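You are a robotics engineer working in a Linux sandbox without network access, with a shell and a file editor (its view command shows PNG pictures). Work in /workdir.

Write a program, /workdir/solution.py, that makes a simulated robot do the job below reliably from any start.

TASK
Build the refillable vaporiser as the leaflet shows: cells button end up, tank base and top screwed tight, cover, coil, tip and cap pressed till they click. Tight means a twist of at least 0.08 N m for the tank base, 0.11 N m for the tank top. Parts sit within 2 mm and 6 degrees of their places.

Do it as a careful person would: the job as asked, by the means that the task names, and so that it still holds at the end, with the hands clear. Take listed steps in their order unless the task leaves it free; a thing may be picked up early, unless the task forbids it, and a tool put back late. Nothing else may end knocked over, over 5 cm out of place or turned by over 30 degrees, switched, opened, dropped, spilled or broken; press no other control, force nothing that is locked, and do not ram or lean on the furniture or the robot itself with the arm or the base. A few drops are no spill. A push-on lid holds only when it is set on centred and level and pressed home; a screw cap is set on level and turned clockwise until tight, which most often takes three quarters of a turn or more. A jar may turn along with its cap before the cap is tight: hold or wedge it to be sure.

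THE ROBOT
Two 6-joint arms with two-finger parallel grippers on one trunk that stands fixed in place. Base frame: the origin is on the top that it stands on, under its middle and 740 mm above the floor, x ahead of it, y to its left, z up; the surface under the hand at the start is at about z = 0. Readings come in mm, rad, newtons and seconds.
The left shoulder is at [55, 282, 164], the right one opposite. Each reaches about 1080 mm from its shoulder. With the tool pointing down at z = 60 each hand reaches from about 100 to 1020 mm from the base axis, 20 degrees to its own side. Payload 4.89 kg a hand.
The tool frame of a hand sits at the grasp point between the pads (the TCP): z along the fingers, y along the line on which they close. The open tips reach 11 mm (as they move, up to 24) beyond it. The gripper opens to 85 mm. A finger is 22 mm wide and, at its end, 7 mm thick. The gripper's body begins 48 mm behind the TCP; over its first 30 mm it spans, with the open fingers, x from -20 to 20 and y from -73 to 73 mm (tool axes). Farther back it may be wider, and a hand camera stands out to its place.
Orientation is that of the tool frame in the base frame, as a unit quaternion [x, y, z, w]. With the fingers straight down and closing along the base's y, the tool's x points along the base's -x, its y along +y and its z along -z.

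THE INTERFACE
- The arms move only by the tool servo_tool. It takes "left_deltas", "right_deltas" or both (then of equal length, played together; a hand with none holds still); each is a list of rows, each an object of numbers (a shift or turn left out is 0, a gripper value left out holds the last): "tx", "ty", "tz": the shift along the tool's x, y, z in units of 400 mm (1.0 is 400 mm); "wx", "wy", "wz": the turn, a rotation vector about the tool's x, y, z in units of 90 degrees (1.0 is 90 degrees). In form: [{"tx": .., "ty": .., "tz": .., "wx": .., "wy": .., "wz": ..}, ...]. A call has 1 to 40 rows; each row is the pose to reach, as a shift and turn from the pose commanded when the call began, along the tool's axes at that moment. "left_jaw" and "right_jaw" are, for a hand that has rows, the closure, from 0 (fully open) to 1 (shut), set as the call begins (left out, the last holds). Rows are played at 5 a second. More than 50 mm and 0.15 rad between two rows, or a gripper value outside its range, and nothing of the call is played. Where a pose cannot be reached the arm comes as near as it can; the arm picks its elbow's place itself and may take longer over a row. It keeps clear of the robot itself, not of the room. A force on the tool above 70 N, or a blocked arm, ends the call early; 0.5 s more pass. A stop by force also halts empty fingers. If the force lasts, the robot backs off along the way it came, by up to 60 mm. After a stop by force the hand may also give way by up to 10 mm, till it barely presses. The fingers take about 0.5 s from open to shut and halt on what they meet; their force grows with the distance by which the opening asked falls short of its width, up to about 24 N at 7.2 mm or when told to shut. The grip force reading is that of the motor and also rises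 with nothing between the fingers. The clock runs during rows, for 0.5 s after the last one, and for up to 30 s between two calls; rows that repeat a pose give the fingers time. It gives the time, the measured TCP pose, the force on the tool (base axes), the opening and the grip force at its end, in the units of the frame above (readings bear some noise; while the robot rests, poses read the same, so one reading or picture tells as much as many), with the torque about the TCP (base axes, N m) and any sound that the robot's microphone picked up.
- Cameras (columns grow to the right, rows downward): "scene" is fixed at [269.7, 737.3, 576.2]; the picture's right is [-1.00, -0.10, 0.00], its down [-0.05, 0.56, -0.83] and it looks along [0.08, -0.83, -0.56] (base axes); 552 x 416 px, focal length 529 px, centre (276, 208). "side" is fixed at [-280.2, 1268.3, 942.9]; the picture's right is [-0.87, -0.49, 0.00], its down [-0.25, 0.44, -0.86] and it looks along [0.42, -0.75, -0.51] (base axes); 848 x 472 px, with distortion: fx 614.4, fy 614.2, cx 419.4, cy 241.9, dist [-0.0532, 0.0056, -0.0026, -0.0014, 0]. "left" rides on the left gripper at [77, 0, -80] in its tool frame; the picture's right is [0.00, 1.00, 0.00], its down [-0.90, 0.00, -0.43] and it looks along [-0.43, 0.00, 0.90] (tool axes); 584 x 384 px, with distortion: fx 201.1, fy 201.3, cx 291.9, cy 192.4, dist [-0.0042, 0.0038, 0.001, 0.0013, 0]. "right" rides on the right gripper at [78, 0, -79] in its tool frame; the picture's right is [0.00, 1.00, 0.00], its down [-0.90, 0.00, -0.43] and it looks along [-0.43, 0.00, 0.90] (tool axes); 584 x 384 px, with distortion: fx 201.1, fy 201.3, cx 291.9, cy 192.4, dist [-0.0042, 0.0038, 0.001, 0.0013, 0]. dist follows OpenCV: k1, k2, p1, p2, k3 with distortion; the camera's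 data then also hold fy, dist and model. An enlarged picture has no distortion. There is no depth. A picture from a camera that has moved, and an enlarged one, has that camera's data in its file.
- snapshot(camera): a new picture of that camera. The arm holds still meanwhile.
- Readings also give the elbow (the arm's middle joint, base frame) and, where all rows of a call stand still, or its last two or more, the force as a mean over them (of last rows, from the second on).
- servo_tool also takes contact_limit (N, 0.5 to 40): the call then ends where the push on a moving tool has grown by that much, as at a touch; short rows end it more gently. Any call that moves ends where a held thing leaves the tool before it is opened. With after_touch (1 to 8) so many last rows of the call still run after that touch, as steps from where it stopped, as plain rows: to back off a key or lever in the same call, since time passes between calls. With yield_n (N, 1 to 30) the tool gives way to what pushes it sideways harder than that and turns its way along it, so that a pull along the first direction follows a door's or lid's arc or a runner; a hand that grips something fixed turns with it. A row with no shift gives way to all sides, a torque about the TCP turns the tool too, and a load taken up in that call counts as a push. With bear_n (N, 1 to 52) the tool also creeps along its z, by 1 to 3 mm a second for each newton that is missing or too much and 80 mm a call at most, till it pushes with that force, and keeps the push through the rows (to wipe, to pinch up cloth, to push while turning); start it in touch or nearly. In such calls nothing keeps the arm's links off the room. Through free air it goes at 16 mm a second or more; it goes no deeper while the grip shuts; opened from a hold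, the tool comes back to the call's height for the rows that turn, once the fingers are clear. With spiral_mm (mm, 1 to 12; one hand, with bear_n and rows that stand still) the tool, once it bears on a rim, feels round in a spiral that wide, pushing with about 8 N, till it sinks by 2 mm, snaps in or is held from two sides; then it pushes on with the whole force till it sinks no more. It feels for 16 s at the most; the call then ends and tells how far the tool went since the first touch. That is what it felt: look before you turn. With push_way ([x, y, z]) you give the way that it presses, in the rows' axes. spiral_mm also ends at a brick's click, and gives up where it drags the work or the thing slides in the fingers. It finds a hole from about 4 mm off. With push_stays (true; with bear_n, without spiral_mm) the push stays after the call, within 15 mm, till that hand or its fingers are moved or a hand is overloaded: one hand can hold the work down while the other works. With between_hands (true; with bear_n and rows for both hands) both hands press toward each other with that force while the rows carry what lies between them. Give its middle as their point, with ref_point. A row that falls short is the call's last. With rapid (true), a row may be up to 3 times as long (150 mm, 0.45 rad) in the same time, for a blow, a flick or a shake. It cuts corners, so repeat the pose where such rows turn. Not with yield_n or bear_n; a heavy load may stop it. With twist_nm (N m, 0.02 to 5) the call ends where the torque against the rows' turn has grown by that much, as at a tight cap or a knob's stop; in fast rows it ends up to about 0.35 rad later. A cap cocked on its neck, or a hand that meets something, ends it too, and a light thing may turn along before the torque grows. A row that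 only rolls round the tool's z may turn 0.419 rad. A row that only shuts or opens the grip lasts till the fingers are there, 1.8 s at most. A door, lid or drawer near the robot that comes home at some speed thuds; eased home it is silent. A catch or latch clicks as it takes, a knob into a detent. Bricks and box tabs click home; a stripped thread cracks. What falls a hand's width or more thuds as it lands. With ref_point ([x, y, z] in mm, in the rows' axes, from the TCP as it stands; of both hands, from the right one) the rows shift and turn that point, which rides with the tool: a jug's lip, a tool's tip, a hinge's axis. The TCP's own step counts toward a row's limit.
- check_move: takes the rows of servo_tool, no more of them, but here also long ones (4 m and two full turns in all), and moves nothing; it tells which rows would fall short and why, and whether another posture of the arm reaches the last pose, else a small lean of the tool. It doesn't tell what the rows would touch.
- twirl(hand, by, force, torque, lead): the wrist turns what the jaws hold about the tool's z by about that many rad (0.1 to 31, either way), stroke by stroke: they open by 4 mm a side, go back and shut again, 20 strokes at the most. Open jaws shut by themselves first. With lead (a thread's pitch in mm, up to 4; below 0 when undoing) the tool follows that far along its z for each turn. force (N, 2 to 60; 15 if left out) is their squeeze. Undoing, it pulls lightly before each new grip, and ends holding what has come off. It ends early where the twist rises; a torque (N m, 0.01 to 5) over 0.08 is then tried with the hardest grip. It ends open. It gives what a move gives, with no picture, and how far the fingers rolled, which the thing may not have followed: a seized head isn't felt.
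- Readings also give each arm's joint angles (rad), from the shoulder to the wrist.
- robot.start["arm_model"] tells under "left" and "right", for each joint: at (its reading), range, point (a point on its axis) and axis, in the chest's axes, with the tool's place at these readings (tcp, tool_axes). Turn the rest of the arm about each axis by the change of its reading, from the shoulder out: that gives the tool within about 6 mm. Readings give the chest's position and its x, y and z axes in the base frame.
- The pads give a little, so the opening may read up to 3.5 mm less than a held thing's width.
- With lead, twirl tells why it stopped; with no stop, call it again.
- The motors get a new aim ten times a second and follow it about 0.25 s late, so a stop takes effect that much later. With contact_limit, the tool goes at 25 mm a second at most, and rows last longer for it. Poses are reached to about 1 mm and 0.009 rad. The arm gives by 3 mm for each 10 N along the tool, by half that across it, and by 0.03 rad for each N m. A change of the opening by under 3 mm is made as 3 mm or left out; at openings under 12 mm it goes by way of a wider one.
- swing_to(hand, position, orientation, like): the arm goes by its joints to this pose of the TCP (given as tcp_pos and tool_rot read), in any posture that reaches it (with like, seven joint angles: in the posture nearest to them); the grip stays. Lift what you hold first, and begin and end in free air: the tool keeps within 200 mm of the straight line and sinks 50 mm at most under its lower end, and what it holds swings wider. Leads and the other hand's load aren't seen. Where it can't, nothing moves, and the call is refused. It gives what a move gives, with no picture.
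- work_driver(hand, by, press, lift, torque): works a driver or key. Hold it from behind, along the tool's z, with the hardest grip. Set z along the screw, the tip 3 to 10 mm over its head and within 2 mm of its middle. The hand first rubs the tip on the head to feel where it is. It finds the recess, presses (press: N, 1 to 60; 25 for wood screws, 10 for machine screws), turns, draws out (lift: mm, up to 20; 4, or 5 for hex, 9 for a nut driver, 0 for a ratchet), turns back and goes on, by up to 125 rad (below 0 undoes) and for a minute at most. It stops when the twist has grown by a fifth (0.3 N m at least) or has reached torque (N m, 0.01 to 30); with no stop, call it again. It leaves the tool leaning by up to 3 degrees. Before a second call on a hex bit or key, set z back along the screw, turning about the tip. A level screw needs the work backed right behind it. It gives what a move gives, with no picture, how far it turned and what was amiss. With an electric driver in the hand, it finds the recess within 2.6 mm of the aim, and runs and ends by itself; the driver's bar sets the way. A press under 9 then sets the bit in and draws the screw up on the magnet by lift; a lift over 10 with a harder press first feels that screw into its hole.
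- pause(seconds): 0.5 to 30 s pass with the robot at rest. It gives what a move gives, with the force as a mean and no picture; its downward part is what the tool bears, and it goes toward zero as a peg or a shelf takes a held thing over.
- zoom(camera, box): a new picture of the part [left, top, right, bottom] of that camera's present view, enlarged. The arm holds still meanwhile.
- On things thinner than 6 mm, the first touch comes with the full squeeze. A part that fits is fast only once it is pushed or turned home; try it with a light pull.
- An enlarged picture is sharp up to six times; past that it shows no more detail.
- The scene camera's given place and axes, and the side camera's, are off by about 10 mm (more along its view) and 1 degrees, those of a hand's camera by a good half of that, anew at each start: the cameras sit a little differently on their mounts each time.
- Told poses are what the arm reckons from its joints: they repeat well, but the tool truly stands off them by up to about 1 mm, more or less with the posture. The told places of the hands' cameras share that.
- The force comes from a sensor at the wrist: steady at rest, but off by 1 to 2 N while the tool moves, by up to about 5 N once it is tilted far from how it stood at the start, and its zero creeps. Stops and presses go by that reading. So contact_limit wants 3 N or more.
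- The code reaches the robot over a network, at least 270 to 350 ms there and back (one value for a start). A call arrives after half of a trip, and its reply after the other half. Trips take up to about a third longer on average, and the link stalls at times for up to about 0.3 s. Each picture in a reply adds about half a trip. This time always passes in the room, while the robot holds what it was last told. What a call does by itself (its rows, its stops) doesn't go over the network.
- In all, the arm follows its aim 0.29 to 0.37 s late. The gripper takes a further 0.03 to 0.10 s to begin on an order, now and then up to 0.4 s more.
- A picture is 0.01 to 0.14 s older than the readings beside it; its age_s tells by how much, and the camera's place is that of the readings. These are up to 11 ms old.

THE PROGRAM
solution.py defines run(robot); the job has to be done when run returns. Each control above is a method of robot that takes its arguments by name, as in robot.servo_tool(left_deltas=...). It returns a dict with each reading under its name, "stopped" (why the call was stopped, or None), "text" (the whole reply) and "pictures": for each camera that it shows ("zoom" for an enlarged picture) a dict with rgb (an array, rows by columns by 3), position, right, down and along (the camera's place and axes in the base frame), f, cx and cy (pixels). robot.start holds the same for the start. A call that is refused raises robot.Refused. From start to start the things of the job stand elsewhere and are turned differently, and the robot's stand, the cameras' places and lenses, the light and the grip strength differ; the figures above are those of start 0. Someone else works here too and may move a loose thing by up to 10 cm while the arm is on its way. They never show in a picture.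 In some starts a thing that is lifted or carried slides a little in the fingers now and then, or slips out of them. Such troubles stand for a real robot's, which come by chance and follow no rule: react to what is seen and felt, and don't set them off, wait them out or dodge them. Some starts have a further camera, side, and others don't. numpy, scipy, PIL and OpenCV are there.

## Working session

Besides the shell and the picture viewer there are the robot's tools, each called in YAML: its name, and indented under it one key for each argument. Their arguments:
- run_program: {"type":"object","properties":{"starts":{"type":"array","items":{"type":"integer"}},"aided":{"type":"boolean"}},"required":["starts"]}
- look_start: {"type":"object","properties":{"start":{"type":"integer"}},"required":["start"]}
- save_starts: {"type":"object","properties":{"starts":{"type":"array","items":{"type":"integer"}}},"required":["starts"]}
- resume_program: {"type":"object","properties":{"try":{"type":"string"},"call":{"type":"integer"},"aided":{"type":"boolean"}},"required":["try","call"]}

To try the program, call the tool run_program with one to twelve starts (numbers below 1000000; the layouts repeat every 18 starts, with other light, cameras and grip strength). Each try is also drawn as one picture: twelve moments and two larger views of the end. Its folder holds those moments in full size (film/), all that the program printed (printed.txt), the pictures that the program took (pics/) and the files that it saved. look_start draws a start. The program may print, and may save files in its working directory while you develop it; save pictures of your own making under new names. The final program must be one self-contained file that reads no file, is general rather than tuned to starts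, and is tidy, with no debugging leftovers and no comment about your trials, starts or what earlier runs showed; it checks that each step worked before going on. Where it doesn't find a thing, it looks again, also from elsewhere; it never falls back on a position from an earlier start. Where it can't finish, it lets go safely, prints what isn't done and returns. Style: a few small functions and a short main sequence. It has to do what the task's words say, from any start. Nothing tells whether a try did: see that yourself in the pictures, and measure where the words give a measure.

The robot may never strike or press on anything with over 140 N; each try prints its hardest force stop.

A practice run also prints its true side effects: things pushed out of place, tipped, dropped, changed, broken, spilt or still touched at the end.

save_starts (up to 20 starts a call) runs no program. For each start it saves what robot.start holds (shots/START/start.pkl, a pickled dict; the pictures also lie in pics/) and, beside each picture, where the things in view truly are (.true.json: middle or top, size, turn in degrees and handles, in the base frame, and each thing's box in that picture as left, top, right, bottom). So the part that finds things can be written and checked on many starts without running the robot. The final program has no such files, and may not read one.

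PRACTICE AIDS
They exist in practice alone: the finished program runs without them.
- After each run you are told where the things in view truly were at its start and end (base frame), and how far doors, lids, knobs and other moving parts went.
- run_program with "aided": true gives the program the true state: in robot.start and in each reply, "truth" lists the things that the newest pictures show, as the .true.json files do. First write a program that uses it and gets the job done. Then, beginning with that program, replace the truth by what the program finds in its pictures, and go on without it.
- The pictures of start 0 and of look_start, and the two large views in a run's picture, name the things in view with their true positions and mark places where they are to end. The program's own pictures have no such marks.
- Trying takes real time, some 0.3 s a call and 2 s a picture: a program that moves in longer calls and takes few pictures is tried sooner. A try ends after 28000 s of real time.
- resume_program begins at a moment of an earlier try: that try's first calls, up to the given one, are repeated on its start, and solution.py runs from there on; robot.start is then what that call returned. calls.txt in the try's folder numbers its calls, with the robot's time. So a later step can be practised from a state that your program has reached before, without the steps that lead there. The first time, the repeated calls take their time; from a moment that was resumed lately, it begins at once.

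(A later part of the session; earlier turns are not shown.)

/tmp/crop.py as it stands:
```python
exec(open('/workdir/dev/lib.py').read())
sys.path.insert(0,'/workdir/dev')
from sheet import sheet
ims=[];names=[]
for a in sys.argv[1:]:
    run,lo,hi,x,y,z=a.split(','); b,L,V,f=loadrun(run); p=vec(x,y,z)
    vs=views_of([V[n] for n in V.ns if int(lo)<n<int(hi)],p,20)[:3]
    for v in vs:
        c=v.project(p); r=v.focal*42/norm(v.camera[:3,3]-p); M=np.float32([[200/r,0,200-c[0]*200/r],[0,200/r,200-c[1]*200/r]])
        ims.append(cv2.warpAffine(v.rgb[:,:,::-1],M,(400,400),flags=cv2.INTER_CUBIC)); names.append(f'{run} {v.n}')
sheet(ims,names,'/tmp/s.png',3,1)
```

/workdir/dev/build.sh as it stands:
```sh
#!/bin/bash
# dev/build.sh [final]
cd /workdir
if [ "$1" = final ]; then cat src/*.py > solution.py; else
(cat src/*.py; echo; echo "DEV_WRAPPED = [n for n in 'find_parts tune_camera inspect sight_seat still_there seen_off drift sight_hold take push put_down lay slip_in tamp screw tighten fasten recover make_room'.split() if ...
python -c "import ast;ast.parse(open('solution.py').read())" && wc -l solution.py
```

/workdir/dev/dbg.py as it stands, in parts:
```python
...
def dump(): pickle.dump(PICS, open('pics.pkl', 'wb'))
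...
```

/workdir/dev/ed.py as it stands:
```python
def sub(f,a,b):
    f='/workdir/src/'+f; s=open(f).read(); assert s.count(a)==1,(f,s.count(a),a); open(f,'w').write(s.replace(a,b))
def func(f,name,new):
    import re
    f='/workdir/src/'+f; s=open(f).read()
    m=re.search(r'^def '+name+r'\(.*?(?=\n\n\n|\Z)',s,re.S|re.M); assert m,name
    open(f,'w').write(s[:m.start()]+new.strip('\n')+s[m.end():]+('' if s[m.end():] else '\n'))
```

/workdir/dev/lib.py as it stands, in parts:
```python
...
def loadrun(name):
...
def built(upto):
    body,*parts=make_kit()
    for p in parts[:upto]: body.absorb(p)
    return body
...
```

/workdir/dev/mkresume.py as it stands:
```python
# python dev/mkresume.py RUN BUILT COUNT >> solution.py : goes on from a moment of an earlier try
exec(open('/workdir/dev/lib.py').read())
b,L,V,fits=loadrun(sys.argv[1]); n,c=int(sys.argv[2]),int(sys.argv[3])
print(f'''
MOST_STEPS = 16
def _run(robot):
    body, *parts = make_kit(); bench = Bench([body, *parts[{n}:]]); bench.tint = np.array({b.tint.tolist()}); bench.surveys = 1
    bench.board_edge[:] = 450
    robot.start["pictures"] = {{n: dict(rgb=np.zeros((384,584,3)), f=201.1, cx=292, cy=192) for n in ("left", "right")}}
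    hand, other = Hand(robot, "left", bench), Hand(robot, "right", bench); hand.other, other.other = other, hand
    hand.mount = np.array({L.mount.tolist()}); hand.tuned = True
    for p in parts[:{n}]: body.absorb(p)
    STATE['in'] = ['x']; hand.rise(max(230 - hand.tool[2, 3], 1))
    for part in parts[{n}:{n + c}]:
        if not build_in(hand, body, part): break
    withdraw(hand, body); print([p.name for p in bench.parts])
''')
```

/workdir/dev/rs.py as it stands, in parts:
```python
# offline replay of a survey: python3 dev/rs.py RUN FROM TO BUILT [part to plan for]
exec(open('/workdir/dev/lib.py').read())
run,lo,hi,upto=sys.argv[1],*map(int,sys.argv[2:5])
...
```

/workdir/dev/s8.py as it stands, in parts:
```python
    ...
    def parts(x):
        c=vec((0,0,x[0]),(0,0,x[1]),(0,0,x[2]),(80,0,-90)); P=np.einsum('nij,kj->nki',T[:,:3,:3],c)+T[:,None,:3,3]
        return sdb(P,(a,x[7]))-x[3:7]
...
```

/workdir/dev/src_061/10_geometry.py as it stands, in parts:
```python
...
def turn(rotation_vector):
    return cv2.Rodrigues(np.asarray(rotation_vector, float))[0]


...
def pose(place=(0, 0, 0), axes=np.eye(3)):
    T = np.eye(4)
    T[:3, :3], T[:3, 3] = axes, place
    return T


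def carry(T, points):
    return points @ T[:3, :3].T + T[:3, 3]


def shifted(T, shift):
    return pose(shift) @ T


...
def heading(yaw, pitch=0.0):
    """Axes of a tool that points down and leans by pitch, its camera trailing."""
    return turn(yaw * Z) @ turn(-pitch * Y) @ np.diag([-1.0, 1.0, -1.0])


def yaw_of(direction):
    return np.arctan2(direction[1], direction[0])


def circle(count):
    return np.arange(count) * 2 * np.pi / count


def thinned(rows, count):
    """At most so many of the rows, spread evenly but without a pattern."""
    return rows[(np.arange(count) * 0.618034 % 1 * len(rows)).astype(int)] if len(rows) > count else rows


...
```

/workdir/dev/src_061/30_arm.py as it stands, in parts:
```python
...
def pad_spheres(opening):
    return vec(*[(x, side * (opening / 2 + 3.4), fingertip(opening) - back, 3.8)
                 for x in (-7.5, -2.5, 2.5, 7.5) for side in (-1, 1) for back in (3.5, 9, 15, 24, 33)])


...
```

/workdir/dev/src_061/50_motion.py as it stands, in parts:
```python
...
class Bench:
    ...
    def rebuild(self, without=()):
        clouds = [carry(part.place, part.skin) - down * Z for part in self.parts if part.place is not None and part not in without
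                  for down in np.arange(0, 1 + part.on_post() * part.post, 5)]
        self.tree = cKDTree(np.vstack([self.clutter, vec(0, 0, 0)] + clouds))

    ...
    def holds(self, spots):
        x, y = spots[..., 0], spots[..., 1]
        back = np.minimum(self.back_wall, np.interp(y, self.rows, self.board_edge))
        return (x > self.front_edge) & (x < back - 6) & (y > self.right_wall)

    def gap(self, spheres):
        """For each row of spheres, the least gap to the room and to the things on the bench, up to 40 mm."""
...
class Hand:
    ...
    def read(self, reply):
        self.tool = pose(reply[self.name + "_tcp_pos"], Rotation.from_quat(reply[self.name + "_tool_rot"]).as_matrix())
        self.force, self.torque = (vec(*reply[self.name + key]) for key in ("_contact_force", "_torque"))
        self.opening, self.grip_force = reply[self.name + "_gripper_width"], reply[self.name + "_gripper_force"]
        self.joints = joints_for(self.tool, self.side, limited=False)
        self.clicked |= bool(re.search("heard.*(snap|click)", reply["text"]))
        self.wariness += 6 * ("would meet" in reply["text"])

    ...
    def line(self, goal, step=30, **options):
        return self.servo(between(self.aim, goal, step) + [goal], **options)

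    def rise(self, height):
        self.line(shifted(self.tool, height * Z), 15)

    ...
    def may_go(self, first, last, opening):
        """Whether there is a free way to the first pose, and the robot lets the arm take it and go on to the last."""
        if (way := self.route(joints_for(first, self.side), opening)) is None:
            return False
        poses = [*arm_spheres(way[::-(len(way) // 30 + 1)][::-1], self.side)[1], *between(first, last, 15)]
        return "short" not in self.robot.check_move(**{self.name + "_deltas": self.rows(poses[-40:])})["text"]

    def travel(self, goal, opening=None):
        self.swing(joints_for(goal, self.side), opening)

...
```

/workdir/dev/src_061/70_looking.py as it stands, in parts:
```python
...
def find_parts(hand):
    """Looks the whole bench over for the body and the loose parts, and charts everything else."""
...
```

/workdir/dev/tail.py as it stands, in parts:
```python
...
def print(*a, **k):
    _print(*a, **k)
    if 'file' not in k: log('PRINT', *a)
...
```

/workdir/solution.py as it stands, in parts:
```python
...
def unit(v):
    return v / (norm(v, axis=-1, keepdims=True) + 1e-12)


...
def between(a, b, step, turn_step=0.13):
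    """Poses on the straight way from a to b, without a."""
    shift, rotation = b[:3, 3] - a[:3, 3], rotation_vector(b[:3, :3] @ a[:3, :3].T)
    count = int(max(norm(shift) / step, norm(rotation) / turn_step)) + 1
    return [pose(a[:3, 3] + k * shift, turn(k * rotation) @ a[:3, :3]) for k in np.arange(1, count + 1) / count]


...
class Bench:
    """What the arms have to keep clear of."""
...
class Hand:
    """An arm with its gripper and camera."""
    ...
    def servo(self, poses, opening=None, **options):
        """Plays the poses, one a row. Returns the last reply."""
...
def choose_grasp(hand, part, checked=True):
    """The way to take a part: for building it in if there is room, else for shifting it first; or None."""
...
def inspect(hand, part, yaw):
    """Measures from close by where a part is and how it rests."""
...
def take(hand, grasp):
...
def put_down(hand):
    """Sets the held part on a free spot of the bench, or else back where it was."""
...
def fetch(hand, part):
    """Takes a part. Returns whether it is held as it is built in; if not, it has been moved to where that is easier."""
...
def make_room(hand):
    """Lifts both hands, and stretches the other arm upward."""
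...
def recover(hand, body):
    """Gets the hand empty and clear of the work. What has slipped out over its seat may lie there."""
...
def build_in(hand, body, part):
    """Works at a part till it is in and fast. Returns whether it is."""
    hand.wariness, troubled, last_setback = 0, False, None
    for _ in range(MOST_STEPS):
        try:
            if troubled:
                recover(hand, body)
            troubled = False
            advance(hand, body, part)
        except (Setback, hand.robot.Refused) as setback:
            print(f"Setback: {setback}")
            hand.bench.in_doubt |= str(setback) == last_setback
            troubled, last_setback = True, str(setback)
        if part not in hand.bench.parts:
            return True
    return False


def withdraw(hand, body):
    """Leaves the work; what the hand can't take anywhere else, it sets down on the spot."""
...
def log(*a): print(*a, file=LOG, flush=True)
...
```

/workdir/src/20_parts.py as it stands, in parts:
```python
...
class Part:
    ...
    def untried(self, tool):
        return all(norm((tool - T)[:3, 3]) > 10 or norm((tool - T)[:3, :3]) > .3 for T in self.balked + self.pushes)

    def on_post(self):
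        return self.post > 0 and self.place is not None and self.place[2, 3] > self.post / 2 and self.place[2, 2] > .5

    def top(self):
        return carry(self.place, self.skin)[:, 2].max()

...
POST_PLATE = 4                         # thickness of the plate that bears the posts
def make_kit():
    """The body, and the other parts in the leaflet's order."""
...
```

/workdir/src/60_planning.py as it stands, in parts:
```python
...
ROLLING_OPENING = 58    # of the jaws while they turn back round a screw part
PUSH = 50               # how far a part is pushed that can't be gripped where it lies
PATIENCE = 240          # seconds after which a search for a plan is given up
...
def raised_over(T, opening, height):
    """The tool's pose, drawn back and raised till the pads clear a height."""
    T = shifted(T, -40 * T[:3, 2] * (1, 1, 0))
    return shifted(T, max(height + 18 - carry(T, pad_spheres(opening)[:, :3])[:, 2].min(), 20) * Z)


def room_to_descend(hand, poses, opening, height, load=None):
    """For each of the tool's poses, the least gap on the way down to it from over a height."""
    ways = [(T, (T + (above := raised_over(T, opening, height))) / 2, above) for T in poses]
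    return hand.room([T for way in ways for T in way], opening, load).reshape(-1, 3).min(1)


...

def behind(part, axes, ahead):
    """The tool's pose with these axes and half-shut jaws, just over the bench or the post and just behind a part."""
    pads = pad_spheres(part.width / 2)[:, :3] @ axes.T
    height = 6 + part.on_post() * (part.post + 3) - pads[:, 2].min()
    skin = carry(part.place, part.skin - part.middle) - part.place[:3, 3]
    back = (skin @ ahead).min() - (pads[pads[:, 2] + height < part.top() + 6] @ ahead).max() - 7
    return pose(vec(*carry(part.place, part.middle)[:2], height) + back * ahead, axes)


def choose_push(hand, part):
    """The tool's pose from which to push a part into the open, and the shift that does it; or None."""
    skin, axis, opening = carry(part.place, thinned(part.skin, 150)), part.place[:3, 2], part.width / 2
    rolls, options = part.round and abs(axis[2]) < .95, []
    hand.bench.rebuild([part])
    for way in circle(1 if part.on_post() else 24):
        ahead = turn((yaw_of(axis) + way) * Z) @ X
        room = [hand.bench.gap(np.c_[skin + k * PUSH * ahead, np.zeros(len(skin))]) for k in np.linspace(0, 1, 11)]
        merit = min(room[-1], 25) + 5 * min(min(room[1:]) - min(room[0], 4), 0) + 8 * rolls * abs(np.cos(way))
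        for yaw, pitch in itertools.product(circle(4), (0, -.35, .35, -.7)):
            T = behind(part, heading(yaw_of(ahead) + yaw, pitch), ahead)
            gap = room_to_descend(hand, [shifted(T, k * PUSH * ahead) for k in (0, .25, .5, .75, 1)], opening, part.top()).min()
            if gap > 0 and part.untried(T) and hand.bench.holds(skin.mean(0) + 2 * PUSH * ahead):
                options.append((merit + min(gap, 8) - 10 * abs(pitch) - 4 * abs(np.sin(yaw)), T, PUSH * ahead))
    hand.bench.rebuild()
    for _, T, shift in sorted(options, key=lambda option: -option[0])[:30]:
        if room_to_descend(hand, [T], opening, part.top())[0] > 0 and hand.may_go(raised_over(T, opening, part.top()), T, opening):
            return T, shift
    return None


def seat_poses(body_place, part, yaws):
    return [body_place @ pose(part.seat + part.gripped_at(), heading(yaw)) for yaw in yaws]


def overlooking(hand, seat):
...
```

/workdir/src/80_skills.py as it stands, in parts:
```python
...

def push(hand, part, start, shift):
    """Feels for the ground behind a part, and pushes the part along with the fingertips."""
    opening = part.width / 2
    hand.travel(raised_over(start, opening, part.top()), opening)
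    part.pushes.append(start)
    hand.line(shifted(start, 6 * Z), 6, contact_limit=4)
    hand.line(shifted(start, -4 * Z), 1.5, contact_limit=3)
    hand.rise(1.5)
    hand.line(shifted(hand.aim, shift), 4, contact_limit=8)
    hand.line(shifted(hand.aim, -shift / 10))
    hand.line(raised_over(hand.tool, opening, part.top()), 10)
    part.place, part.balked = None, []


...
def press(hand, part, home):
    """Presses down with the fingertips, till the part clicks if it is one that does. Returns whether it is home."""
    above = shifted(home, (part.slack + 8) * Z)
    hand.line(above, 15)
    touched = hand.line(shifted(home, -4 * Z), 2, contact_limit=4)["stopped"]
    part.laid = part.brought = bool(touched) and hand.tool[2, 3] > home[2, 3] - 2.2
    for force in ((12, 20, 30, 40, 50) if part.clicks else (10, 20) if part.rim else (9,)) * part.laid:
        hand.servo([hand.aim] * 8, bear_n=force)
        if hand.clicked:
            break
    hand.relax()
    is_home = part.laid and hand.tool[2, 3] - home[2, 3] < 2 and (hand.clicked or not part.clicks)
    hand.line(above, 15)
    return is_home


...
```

```bash
cd /workdir && python - <<'E'
import sys; sys.path.insert(0,'dev')
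from ed import *
sub('60_planning.py','''PUSH = 50               # how far a part is pushed that can't be gripped where it lies''','''PUSH, NOTCH = 50, 9     # how far a part is pushed that can't be gripped where it lies, and the jaws' opening then''')
func('60_planning.py','behind','''
def behind(part, axes, ahead):
    """The tool's pose with these axes just behind a part, and just over the bench or the post that it lies on."""
    pads, skin = pad_spheres(NOTCH)[:, :3] @ axes.T, carry(part.place, part.skin)
    height = 6 + (part.post + 3 if part.on_post() else min(skin[:, 2].max() / 4, POST_PLATE)) - pads[:, 2].min()
    middle = carry(part.place, part.middle) * (1, 1, 0)
    back = ((skin - middle) @ ahead).min() - (pads[pads[:, 2] + height < part.top() + 6] @ ahead).max() - 7
    return pose(middle + back * ahead + height * Z, axes)
''')
func('60_planning.py','choose_push','''
def choose_push(hand, part):
    """The tool's pose from which to push a part into the open, and the shift that does it; or None.
    Other loose parts may be pushed along."""
    bench, skin, axis = hand.bench, carry(part.place, thinned(part.skin, 150)), part.place[:3, 2]
    rolls, options = part.round and abs(axis[2]) < .95, []
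    bench.rebuild([part])
    for way in circle(1 if part.on_post() else 24):
        ahead = turn((yaw_of(axis) + way) * Z) @ X
        room = [bench.gap(np.c_[skin + k * PUSH * ahead, np.zeros(len(skin))]) for k in np.linspace(0, 1, 11)]
        merit = min(room[-1], 25) + 3 * min(min(room[1:]) - min(room[0], 4), 0) + 8 * rolls * abs(np.cos(way))
        for yaw, pitch in itertools.product(circle(4), (0, -.35, .35, -.7)) if bench.holds(skin[0] + 2 * PUSH * ahead) else ():
            start = behind(part, heading(yaw_of(ahead) + yaw, pitch), ahead)
            options.append((merit - 10 * abs(pitch) - 4 * abs(np.sin(yaw)), start, PUSH * ahead))
    for _, start, shift in sorted(options, key=lambda option: -option[0]):
        bench.rebuild()
        if part.untried(start) and room_to_descend(hand, [start], NOTCH, part.top())[0] > .5:
            bench.rebuild([other for other in bench.parts[1:] if other is part or not other.on_post()])
            sweep = [shifted(start, k * shift) for k in np.linspace(0, 1, 6)]
            if room_to_descend(hand, sweep, NOTCH, part.top()).min() > -1:
                bench.rebuild()
                if hand.may_go(raised_over(start, NOTCH, part.top()), start, NOTCH):
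                    return start, shift
    return None
''')
func('80_skills.py','push','''
def push(hand, part, start, shift):
    """Feels for the ground behind a part, and pushes the part along with the fingertips."""
    hand.travel(raised_over(start, NOTCH, part.top()), NOTCH)
    part.pushes.append(start)
    hand.line(shifted(start, 4 * Z), 6, contact_limit=4)
    hand.line(shifted(start, -8 * Z), 1.5, contact_limit=3)
    hand.rise(1.5)
    hand.line(shifted(hand.aim, shift), 4, contact_limit=8)
    hand.line(shifted(hand.aim, -shift / 10))
    hand.line(raised_over(hand.tool, NOTCH, part.top()), 10)
    part.place, part.balked = None, []
''')
E
export OMP_NUM_THREADS=1; (python dev/rs.py 061_start131 0 37 3 "tank base" "air ring" "drip tip" | tail -7; python dev/rs.py 061_start131 215 252 3 "tank base" tube| tail -5) > /tmp/a.txt 2>&1 & (python dev/rs.py 059_start122 263 300 4 "air ring" "coil" "dust cap" "seal ring"| tail -9; python /tmp/crop.py 059_start122,263,300,245,-182,8 060_start129,224,262,$(python -c "print('0,0,0')")) > /tmp/b.txt 2>&1; wait; cat /tmp/a.txt /tmp/b.txt; grep "identify tank base" runs/060_start129/log.txt | cut -c1-170 | head -5
```

```text
cpu 43.595813339
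tank base grasp (False, array([283., -88.,  30.]), 35, -55, np.float64(30.0), np.float64(1.57), True) 0.7052061699999967
 drag (array([309.7, -61.3,  31. ]), array([ 0.,  0., -1.]), array([0.75, 0.66, 0.  ]), array([-37.4, -33.2,   0. ])) 0.9359375290000003
air ring grasp None 1.4800000002423985e-05
 drag (array([ 243.8, -197.9,   44. ]), array([ 0.,  0., -1.]), array([-0.4 ,  0.92,  0.  ]), array([-19.9,  45.9,   0. ])) 0.10534831999999739
drip tip grasp (False, array([313., -91.,  27.]), 0, 0, np.float64(22.0), 0.0, True) 1.6807715099999996
 drag (array([ 299.8, -113.7,   30.7]), array([ 0.,  0., -1.]), array([-0.5 , -0.87,  0.  ]), array([25. , 43.3,  0. ])) 2.075014760000002
cpu 40.476533407999995
tank base grasp (False, array([267., -78.,  30.]), 35, -55, np.float64(30.0), np.float64(1.57), True) 1.2103657599999949
 drag (array([293.9, -51.4,  31. ]), array([ 0.,  0., -1.]), array([0.75, 0.66, 0.  ]), array([-37.4, -33.2,   0. ])) 1.5137782400000006
tube grasp (True, array([255., -40.,  36.]), 0, 0, 28, 0, False) 1.1177490290000023
 drag (array([235.1, -60.2,  31. ]), array([ 0.,  0., -1.]), array([-0.71, -0.71,  0.  ]), array([35.4, 35.4,  0. ])) 1.4045011090000017
cpu 34.396763181
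air ring grasp (False, array([ 258., -182.,   24.]), -40, -40, np.float64(30.6), np.float64(0.0), True) 2.8736497500000056
 drag None 11.208066817000002
coil grasp None 0.8326962000000009
 drag None 7.561837527999998
dust cap grasp (True, array([361.,  42.,  27.]), 0, 0, 20.5, 0, False) 1.0048283900000001
 drag (array([349.1,  20.9,  30.5]), array([ 0.,  0., -1.]), array([-0.5 , -0.87,  0.  ]), array([25. , 43.3,  0. ])) 1.2649198599999991
seal ring grasp (True, array([ 235., -181.,   37.]), 0, 0, 28.8, 0, False) 0.5241133090000005
 drag None 1.1753899890000028
  identify tank base 0.31 [304.5 138.7   0. ] yaw 0.0 z[0.0, 0.0, 1.0] (vs truth@63 [0.5 0.7 0.2] tilt 0 yaw -164.0)
  identify tank base 0.27 [304.3 138.5   0. ] yaw 0.0 z[0.0, 0.0, 1.0] (vs truth@118 [0.3 0.5 0.2] tilt 0 yaw -164.0)
  identify tank base 0.41 [303.7 138.5   0. ] yaw 0.0 z[0.0, 0.0, 1.0] (vs truth@214 [-0.3  0.5  0.2] tilt 0 yaw -164.0)
  identify tank base 0.11 [ 337.6 -255.9   17.8] yaw -86.9 z[-0.053, 0.973, -0.225] (vs truth@269 [  -6.2 -251.     0.3] tilt 103 yaw -149.0)
  identify tank base 0.06 [ 338.8 -157.2    1.2] yaw 170.4 z[-0.353, 0.06, 0.934] (vs truth@279 [  -9.6 -166.3    1.4] tilt 103 yaw -149.0)
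```

```bash
cd /workdir && cat > dev/rs2.py <<'E'
# python dev/rs2.py RUN FROM TO BUILT : charts a survey, saves the bench to /tmp/bench.pkl and draws it
exec(open('/workdir/dev/lib.py').read())
run,lo,hi,upto=sys.argv[1],*map(int,sys.argv[2:5])
b,L,V,fits=loadrun(run); views=[V[n] for n in V.ns if lo<n<hi and V[n].opening>80]; print(len(views))
b.parts=[built(upto)]+make_kit()[1+upto:]; L.tuned=True; L.opening=85
survey=lambda hand: views
find_parts(L)
pickle.dump(dict(bench={k:v for k,v in vars(b).items() if k not in('parts','tree')},places={p.name:p.place for p in b.parts},upto=upto,mount=L.mount),open('/tmp/bench.pkl','wb'))
im=np.full((1000,1400,3),255,np.uint8); P=lambda p:(int(640-p[1]),int(850-p[0]))
for p in b.clutter[np.argsort(b.clutter[:,2])]: cv2.circle(im,P(p),2,(int(200-p[2]),int(200-p[2]),int(min(255,200+p[2]))),-1)
for p in b.parts:
    if p.place is not None:
        for q in carry(p.place,p.skin): cv2.circle(im,P(q),0,(0,140,0),-1)
        cv2.putText(im,p.name,P(carry(p.place,p.middle)+(15,-15,0)),0,.45,(0,0,0)); print(p.name,carry(p.place,p.middle).round(),p.place[:3,2].round(2))
for y,x in zip(b.rows,b.board_edge): cv2.circle(im,P((x,y)),1,(255,0,0),-1)
cv2.imwrite('/tmp/c.png',im[200:950,100:1300])
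E
python dev/rs2.py 059_start122 263 300 4; grep -n "^PRINT" runs/059_start122/log.txt | head -12
```

```text
24
body [441. 301.  51.] [0. 0. 1.]
air ring [ 264. -177.    4.] [0. 0. 1.]
coil [194. 428.   6.] [-0.89 -0.45  0.  ]
seal ring [ 235. -181.   16.] [0. 0. 1.]
tube [147. 187.  13.] [0. 0. 1.]
tank top [282.  11.  12.] [0. 0. 1.]
drip tip [125. -55.   8.] [-0.93  0.36  0.  ]
dust cap [361.  42.   7.] [0. 0. 1.]
381:PRINT Setback: the left arm fell short: stopped in row 5 (left hand): the held thing left the tool; the commanded pose is now the measured one
430:PRINT Setback: the fingers met something on their way to the air ring
477:PRINT Setback: the fingers met something on their way to the air ring
524:PRINT Setback: the fingers met something on their way to the air ring
708:PRINT Setback: the seal ring is not where it was seen
742:PRINT Setback: the seal ring is not where it was seen
1110:PRINT Not done: seal ring, tube, tank top, drip tip, dust cap
```

View /tmp/c.png

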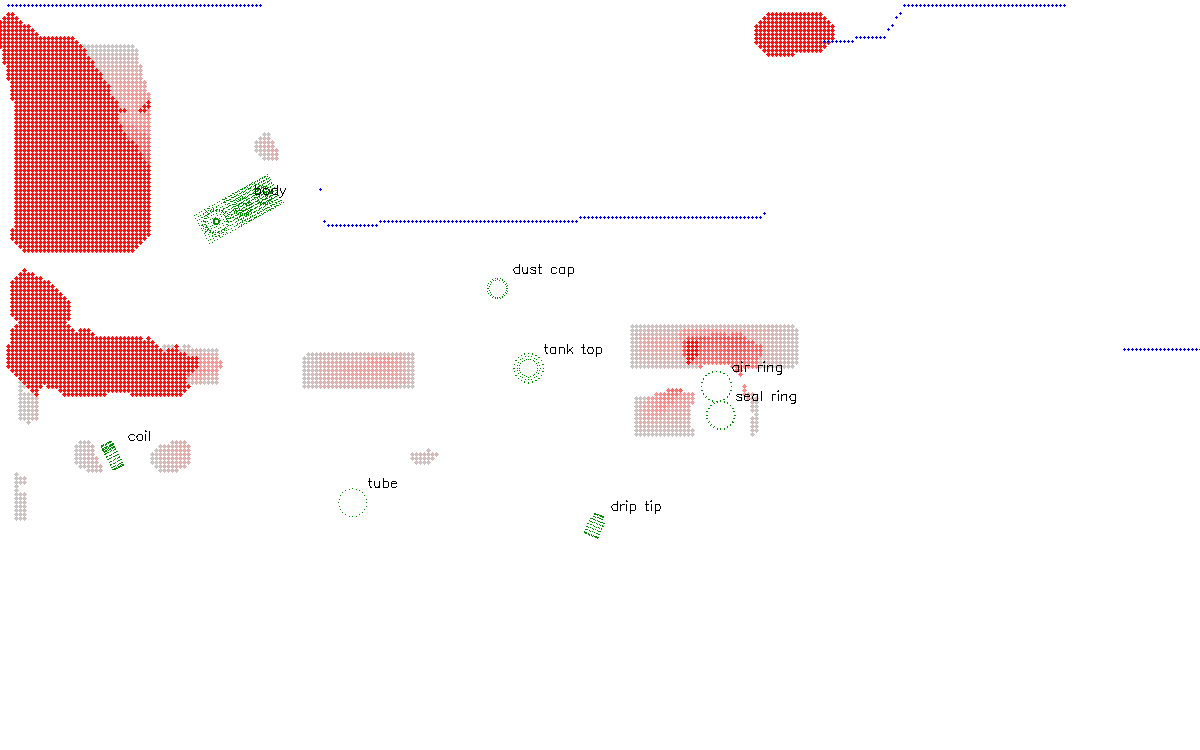

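```bash
cd /workdir && dev/build.sh && python dev/mkresume.py 060_start131 3 2 >> solution.py
```

```text
1925 solution.py
```

resume_program:
  try: "060_start131"
  call: 226
  aided: true

```text
start 131: the program crashed; ended at 927 s after 225 calls; force stops 0; side effects: w tank base is still touched; picture: runs/062_start131/film.png
truly, at the start (base frame, mm): vaporiser body middle [162.0, 196.0, 38.0], turned 148.0 degrees; battery cell middle [353.0, 190.0, 33.0], turned -129.0 degrees; battery cell middle [180.0, 22.0, 33.0], turned -130.0 degrees; air ring middle [234.0, -179.0, 17.0], turned -90.0 degrees; seal ring middle [234.0, -231.0, 16.0], turned -90.0 degrees; tank tube middle [256.0, -43.0, 13.0], turned 100.0 degrees; cell cover middle [320.0, -1.0, 8.0], turned -95.0 degrees; tank base middle [260.0, -310.0, 15.0], turned 129.0 degrees; heating coil middle [140.0, -28.0, 6.0], turned 118.0 degrees; tank top middle [74.0, -55.0, 12.0], turned -170.0 degrees; drip tip middle [310.0, -88.0, 8.0], turned -151.0 degrees; dust cap middle [134.0, -241.0, 7.0], turned -64.0 degrees; leaflet middle [530.0, -51.0, 133.0], turned -89.0 degrees; dosing plunger middle [284.0, 306.0, 63.0], turned -90.0 degrees; dosing plunger middle [284.0, 350.0, 63.0], turned -90.0 degrees; dosing plunger middle [284.0, 394.0, 63.0], turned -90.0 degrees
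truly, at the end (base frame, mm): vaporiser body middle [162.0, 194.0, 38.0], turned 146.0 degrees; air ring middle [232.0, -172.0, 15.0], turned -98.0 degrees; tank tube middle [256.0, -43.0, 13.0], turned 100.0 degrees; cell cover middle [176.0, 185.0, 68.0], turned -34.0 degrees; tank base middle [141.0, 208.0, 87.0], turned -177.0 degrees; heating coil middle [140.0, -28.0, 6.0], turned 118.0 degrees; tank top middle [74.0, -55.0, 12.0], turned -170.0 degrees; drip tip middle [313.0, -92.0, 7.0], turned -61.0 degrees; dust cap middle [134.0, -241.0, 7.0], turned -64.0 degrees; thumb nut middle [194.0, 315.0, 9.0], turned -90.0 degrees; dosing plunger middle [284.0, 306.0, 63.0], turned -90.0 degrees; dosing plunger middle [284.0, 350.0, 63.0], turned -90.0 degrees; thumb nut middle [194.0, 385.0, 9.0], turned -90.0 degrees; dosing plunger middle [284.0, 394.0, 63.0], turned -90.0 degrees; guide plate middle [154.0, 565.0, 20.0], turned -90.0 degrees
Traceback (most recent call last):
  File "solution.py", line 1923, in run
    try: _run(robot)
         ~~~~^^^^^^^
  File "solution.py", line 1937, in _run
    if not build_in(hand, body, part): break
           ~~~~~~~~^^^^^^^^^^^^^^^^^^
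  File "solution.py", line 1803, in build_in
    advance(hand, body, part)
    ~~~~~~~^^^^^^^^^^^^^^^^^^
  File "solution.py", line 1780, in advance
    fasten(hand, body, part)
    ~~~~~~^^^^^^^^^^^^^^^^^^
  File "solution.py", line 1894, in g
    try: r = f(*a, **k)
             ~^^^^^^^^^
  File "solution.py", line 1724, in fasten
    tamp(hand, body, part)
    ~~~~^^^^^^^^^^^^^^^^^^
  File "solution.py", line 1894, in g
    try: r = f(*a, **k)
             ~^^^^^^^^^
  File "solution.py", line 1641, in tamp
    results.append(press(hand, part, pose(home + aside * axes[:, 1], axes)))
                   ~~~~~^^^^^^^^^^^^^^^^^^^^^^^^^^^^^^^^^^^^^^^^^^^^^^^^^^^
  File "solution.py", line 1624, in press
    for force in ((12, 20, 30, 40, 50) if part.clicks else (10, 20) if part.rim else (9,)) * part.laid:
                 ~~~~~~~~~~~~~~~~~~~~~~~~~~~~~~~~~~~~~~~~~~~~~~~~~~~~~~~~~~~~~~~~~~~~~~~~~~^~~~~~~~~~~
TypeError: can't multiply sequence by non-int of type 'numpy.bool'
```

```bash
cd /workdir; python - <<'E'
import sys; sys.path.insert(0,'dev')
from ed import *
sub('80_skills.py','''    part.laid = part.brought = bool(touched) and hand.tool[2, 3] > home[2, 3] - 2.2
''','''    part.laid = part.brought = bool(touched and hand.tool[2, 3] > home[2, 3] - 2.2)
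''')
E
grep -v "identify\|search\|fit k\|STILL\|INSPECT\|SIGHT\|measure k.* body" runs/062_start131/log.txt | cut -c1-210 | grep -v "^   #.* l[0-9]* jaw=[84]5" | sed -n '1,/^LAY/p' | head -90
```

```text
   #1 t450 l12  p 280.1 -89.8 229.8 F -0.9 0.4 3 Tz -0.06 w 42.4 0.1 
FIND_PARTS cpu 0
  grasp building=True pitch -0>0 w 25.0 at [288.5 -86.5  39.6] yaw -15
  measure k[4, 5] tank base 103:0.57 103:0.57 21:0.26 0:0.29 21:0.27 103:0.29 21:0.28 90:0.30 [295.4 -68.7  17.8] yaw 54.3 z[-0.568, -0.791, -0.225] (vs truth@46 [0.7 0.2 0.3] tilt 102 yaw 138.0)
   #47 check_move every row is in reach
  grasp building=False pitch 35>-55 w 30.0 at [281.7 -87.7  30. ] yaw 54
   #48 check_move every row is in reach
  push plan (array([309.6, -62. ,  31. ]), array([ 0.,  0., -1.]), array([0.77, 0.63, 0.  ]), array([-38.7, -31.7,   0. ]))
PUSH tank base cpu 57
   #49 t558 l20 jaw=9 p 309.7 -61.8 70.3 F -0.6 0.1 0.4 Tz 0.0 w 8.9 0.2 
   #50 t560 l7 contact=4 p 309.8 -62.2 34.8 F -1.4 0 0.6 Tz 0.02 w 8.9 0.1 
   #51 t563 l9 contact=3 p 309.8 -62.3 25.1 F -0.8 0 1.4 Tz 0.0 w 8.9 0.1 stopped in row 9 changed by as much as was asked
   #52 t564 l2  p 309.6 -62.3 26.1 F 0 -0.4 0.8 Tz 0.0 w 8.9 0.1 
   #53 t568 l14 contact=8 p 270.8 -93.3 26.3 F 0 0.2 0.1 Tz -0.01 w 8.9 0.1 
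   #54 t569 l2  p 274.6 -90.6 26.3 F -0.3 -0.6 0.3 Tz 0.0 w 8.9 0.1 
   #55 t572 l6  p 274.5 -90.3 70.5 F 0.4 0.1 0.1 Tz -0.01 w 8.9 0.1 
FIND_PARTS cpu 58
  grasp building=False pitch 35>-55 w 30.0 at [ 245.2 -114.2   30. ] yaw 39
  measure k[10, 11] tank base 103:0.64 103:0.64 0:0.29 21:0.30 21:0.30 90:0.25 90:0.29 21:0.27 [263.6 -99.6  17.8] yaw 39.3 z[-0.754, -0.617, -0.225] (vs truth@100 [0.1 0.  0.3] tilt 103 yaw 123.0)
   #101 check_move every row is in reach
  grasp building=False pitch 35>-55 w 30.0 at [ 245.5 -114.4   30. ] yaw 39
TAKE cpu 103
   #102 t671 l7 jaw=42 p 227.5 -129.2 69.6 F -0.9 1.8 3.7 Tz -0.16 w 42.1 0.1 
   #104 t675 l9 contact=5 p 245.6 -114.3 29.6 F -0.8 0.7 3.4 Tz -0.07 w 42.1 0.0 
   #107 t678 l2 jaw=21 p 245.4 -114.4 29.7 F -0.8 1.1 3.8 Tz -0.1 w 29.7 32.3 
   #108 t680 l6  p 227.7 -128.8 68.7 F -0.7 1.4 2.2 Tz -0.13 w 29.7 32.0 
PUT_DOWN cpu 104
   #109 t700 l40  p 390.9 153.1 288.2 F -0.7 0.9 3.8 Tz -0.1 w 29.7 33.0 
   #110 t703 l9  p 409.9 208.8 54.6 F -0.8 0.6 4.9 Tz -0.09 w 29.7 32.3 
  slide 0.4
   #112 t706 l7 contact=4 p 410.1 208.7 31.6 F -0.6 1 4.5 Tz -0.08 w 29.7 32.5 
   #113 t709 l15 contact=3 p 410.1 209 24.4 F -1.8 1.2 5.1 Tz -0.21 w 29.7 32.9 stopped in row 10 changed by as much as was asked
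   #114 t710 l2 jaw=42 p 409 208.7 24.1 F -1.8 1.5 5 Tz -0.24 w 42.4 0.1 
   #115 t713 l7  p 385.3 185.9 67.7 F -0.6 1.3 4.5 Tz -0.14 w 42.4 0.1 
  grasp building=True pitch -13>0 w 25.0 at [424.8 223.7  39.1] yaw 45
  measure k[20, 21] tank base 21:0.69 0:0.30 21:0.29 21:0.27 180:0.25 103:0.22 90:0.24 [417.7 217.2   1.2] yaw 50.3 z[0.229, 0.276, 0.934] (vs truth@121 [0.2 0.4 0.4] tilt 21 yaw -19.0)
   #122 check_move every row is in reach
  grasp building=True pitch -20>0 w 25.0 at [426.8 228.1  38.1] yaw 64
TAKE cpu 121
   #123 t734 l6 jaw=37 p 435.7 238.7 74.3 F -0.1 -1.1 -1.7 Tz -0.02 w 36.5 0.1 
   #125 t737 l8 contact=5 p 426.8 227.8 38.2 F 0.4 0.3 -0.9 Tz 0.0 w 36.5 0.1 
   #128 t740 l2 jaw=16 p 426.7 227.9 38.2 F 0.4 0.7 -0.2 Tz 0.0 w 24.8 27.6 
   #129 t742 l5  p 436.2 238.8 74.2 F 0.6 -0.4 -2.1 Tz -0.05 w 24.8 27.0 
LAY body tank base cpu 122
```

```bash
cd /workdir && cat > dev/tail_mess.py <<'E'

MOST_STEPS = 21
def _run(robot):
    body, *parts = make_kit(); bench = Bench([body, *parts])
    hand, other = Hand(robot, "left", bench), Hand(robot, "right", bench); hand.other, other.other = other, hand
    chance = np.random.default_rng(int(np.sum(robot.start['pictures']['left']['rgb'], dtype=np.int64)))
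    STATE['in'] = ['x']; bench.rebuild([body]); make_room(hand); find_parts(hand)
    for k in chance.permutation(11):
        part = parts[k]
        if chance.uniform() > (.35 if 'cell' in part.name else .7) or part.place is None: continue
        try:
            try:
                inspect(hand, part, 0); grasp = choose_grasp(hand, part)
                if grasp is None: continue
                take(hand, grasp)
                way = (body.place[:3, 3] - hand.tool[:3, 3]) * (1, 1, 0)
                if chance.uniform() < .3:
                    hand.servo(between(hand.aim, shifted(hand.aim, 45 * Z), 16), grasp.opening)
                else:
                    hand.travel(shifted(hand.tool, chance.uniform(0, max(1 - 130 / norm(way), 0)) * way + (chance.uniform(170, 240) - hand.tool[2, 3]) * Z))
                    hand.servo(between(hand.aim, shifted(hand.aim, unit(way) * chance.uniform(30, 80)), 28), grasp.opening)
                hand.grasp = None; log('PRINT DROP', part.name, hand.tool[:3, 3])
                hand.rise(max(130 - hand.tool[2, 3], 1))
            except (Setback, robot.Refused) as e:
                log('PRINT mess', e); recover(hand, body)
        except (Setback, robot.Refused) as e: log('PRINT mess2', e)
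    bench.in_doubt = True; broken = False; failed = []
    for part in parts:
        log('PRINT PART', part.name, robot.n)
        if not broken:
            if not build_in(hand, body, part): broken = True; failed.append(part.name); withdraw(hand, body)
            continue
        for _ in range(8):
            try:
                if part.place is None: find_parts(hand)
                elif fetch(hand, part): put_down(hand); break
            except (Setback, robot.Refused) as e:
                log('PRINT Setback', e); withdraw(hand, body)
        else: failed.append(part.name)
    withdraw(hand, body); print('failed', failed)
E
dev/build.sh && cat dev/tail_mess.py >> solution.py && sed -i 's/print(f"Setback: {setback}")/log(f"PRINT Setback: {setback}")/' solution.py && cp -r src dev/src_063
```

```text
1925 solution.py
```

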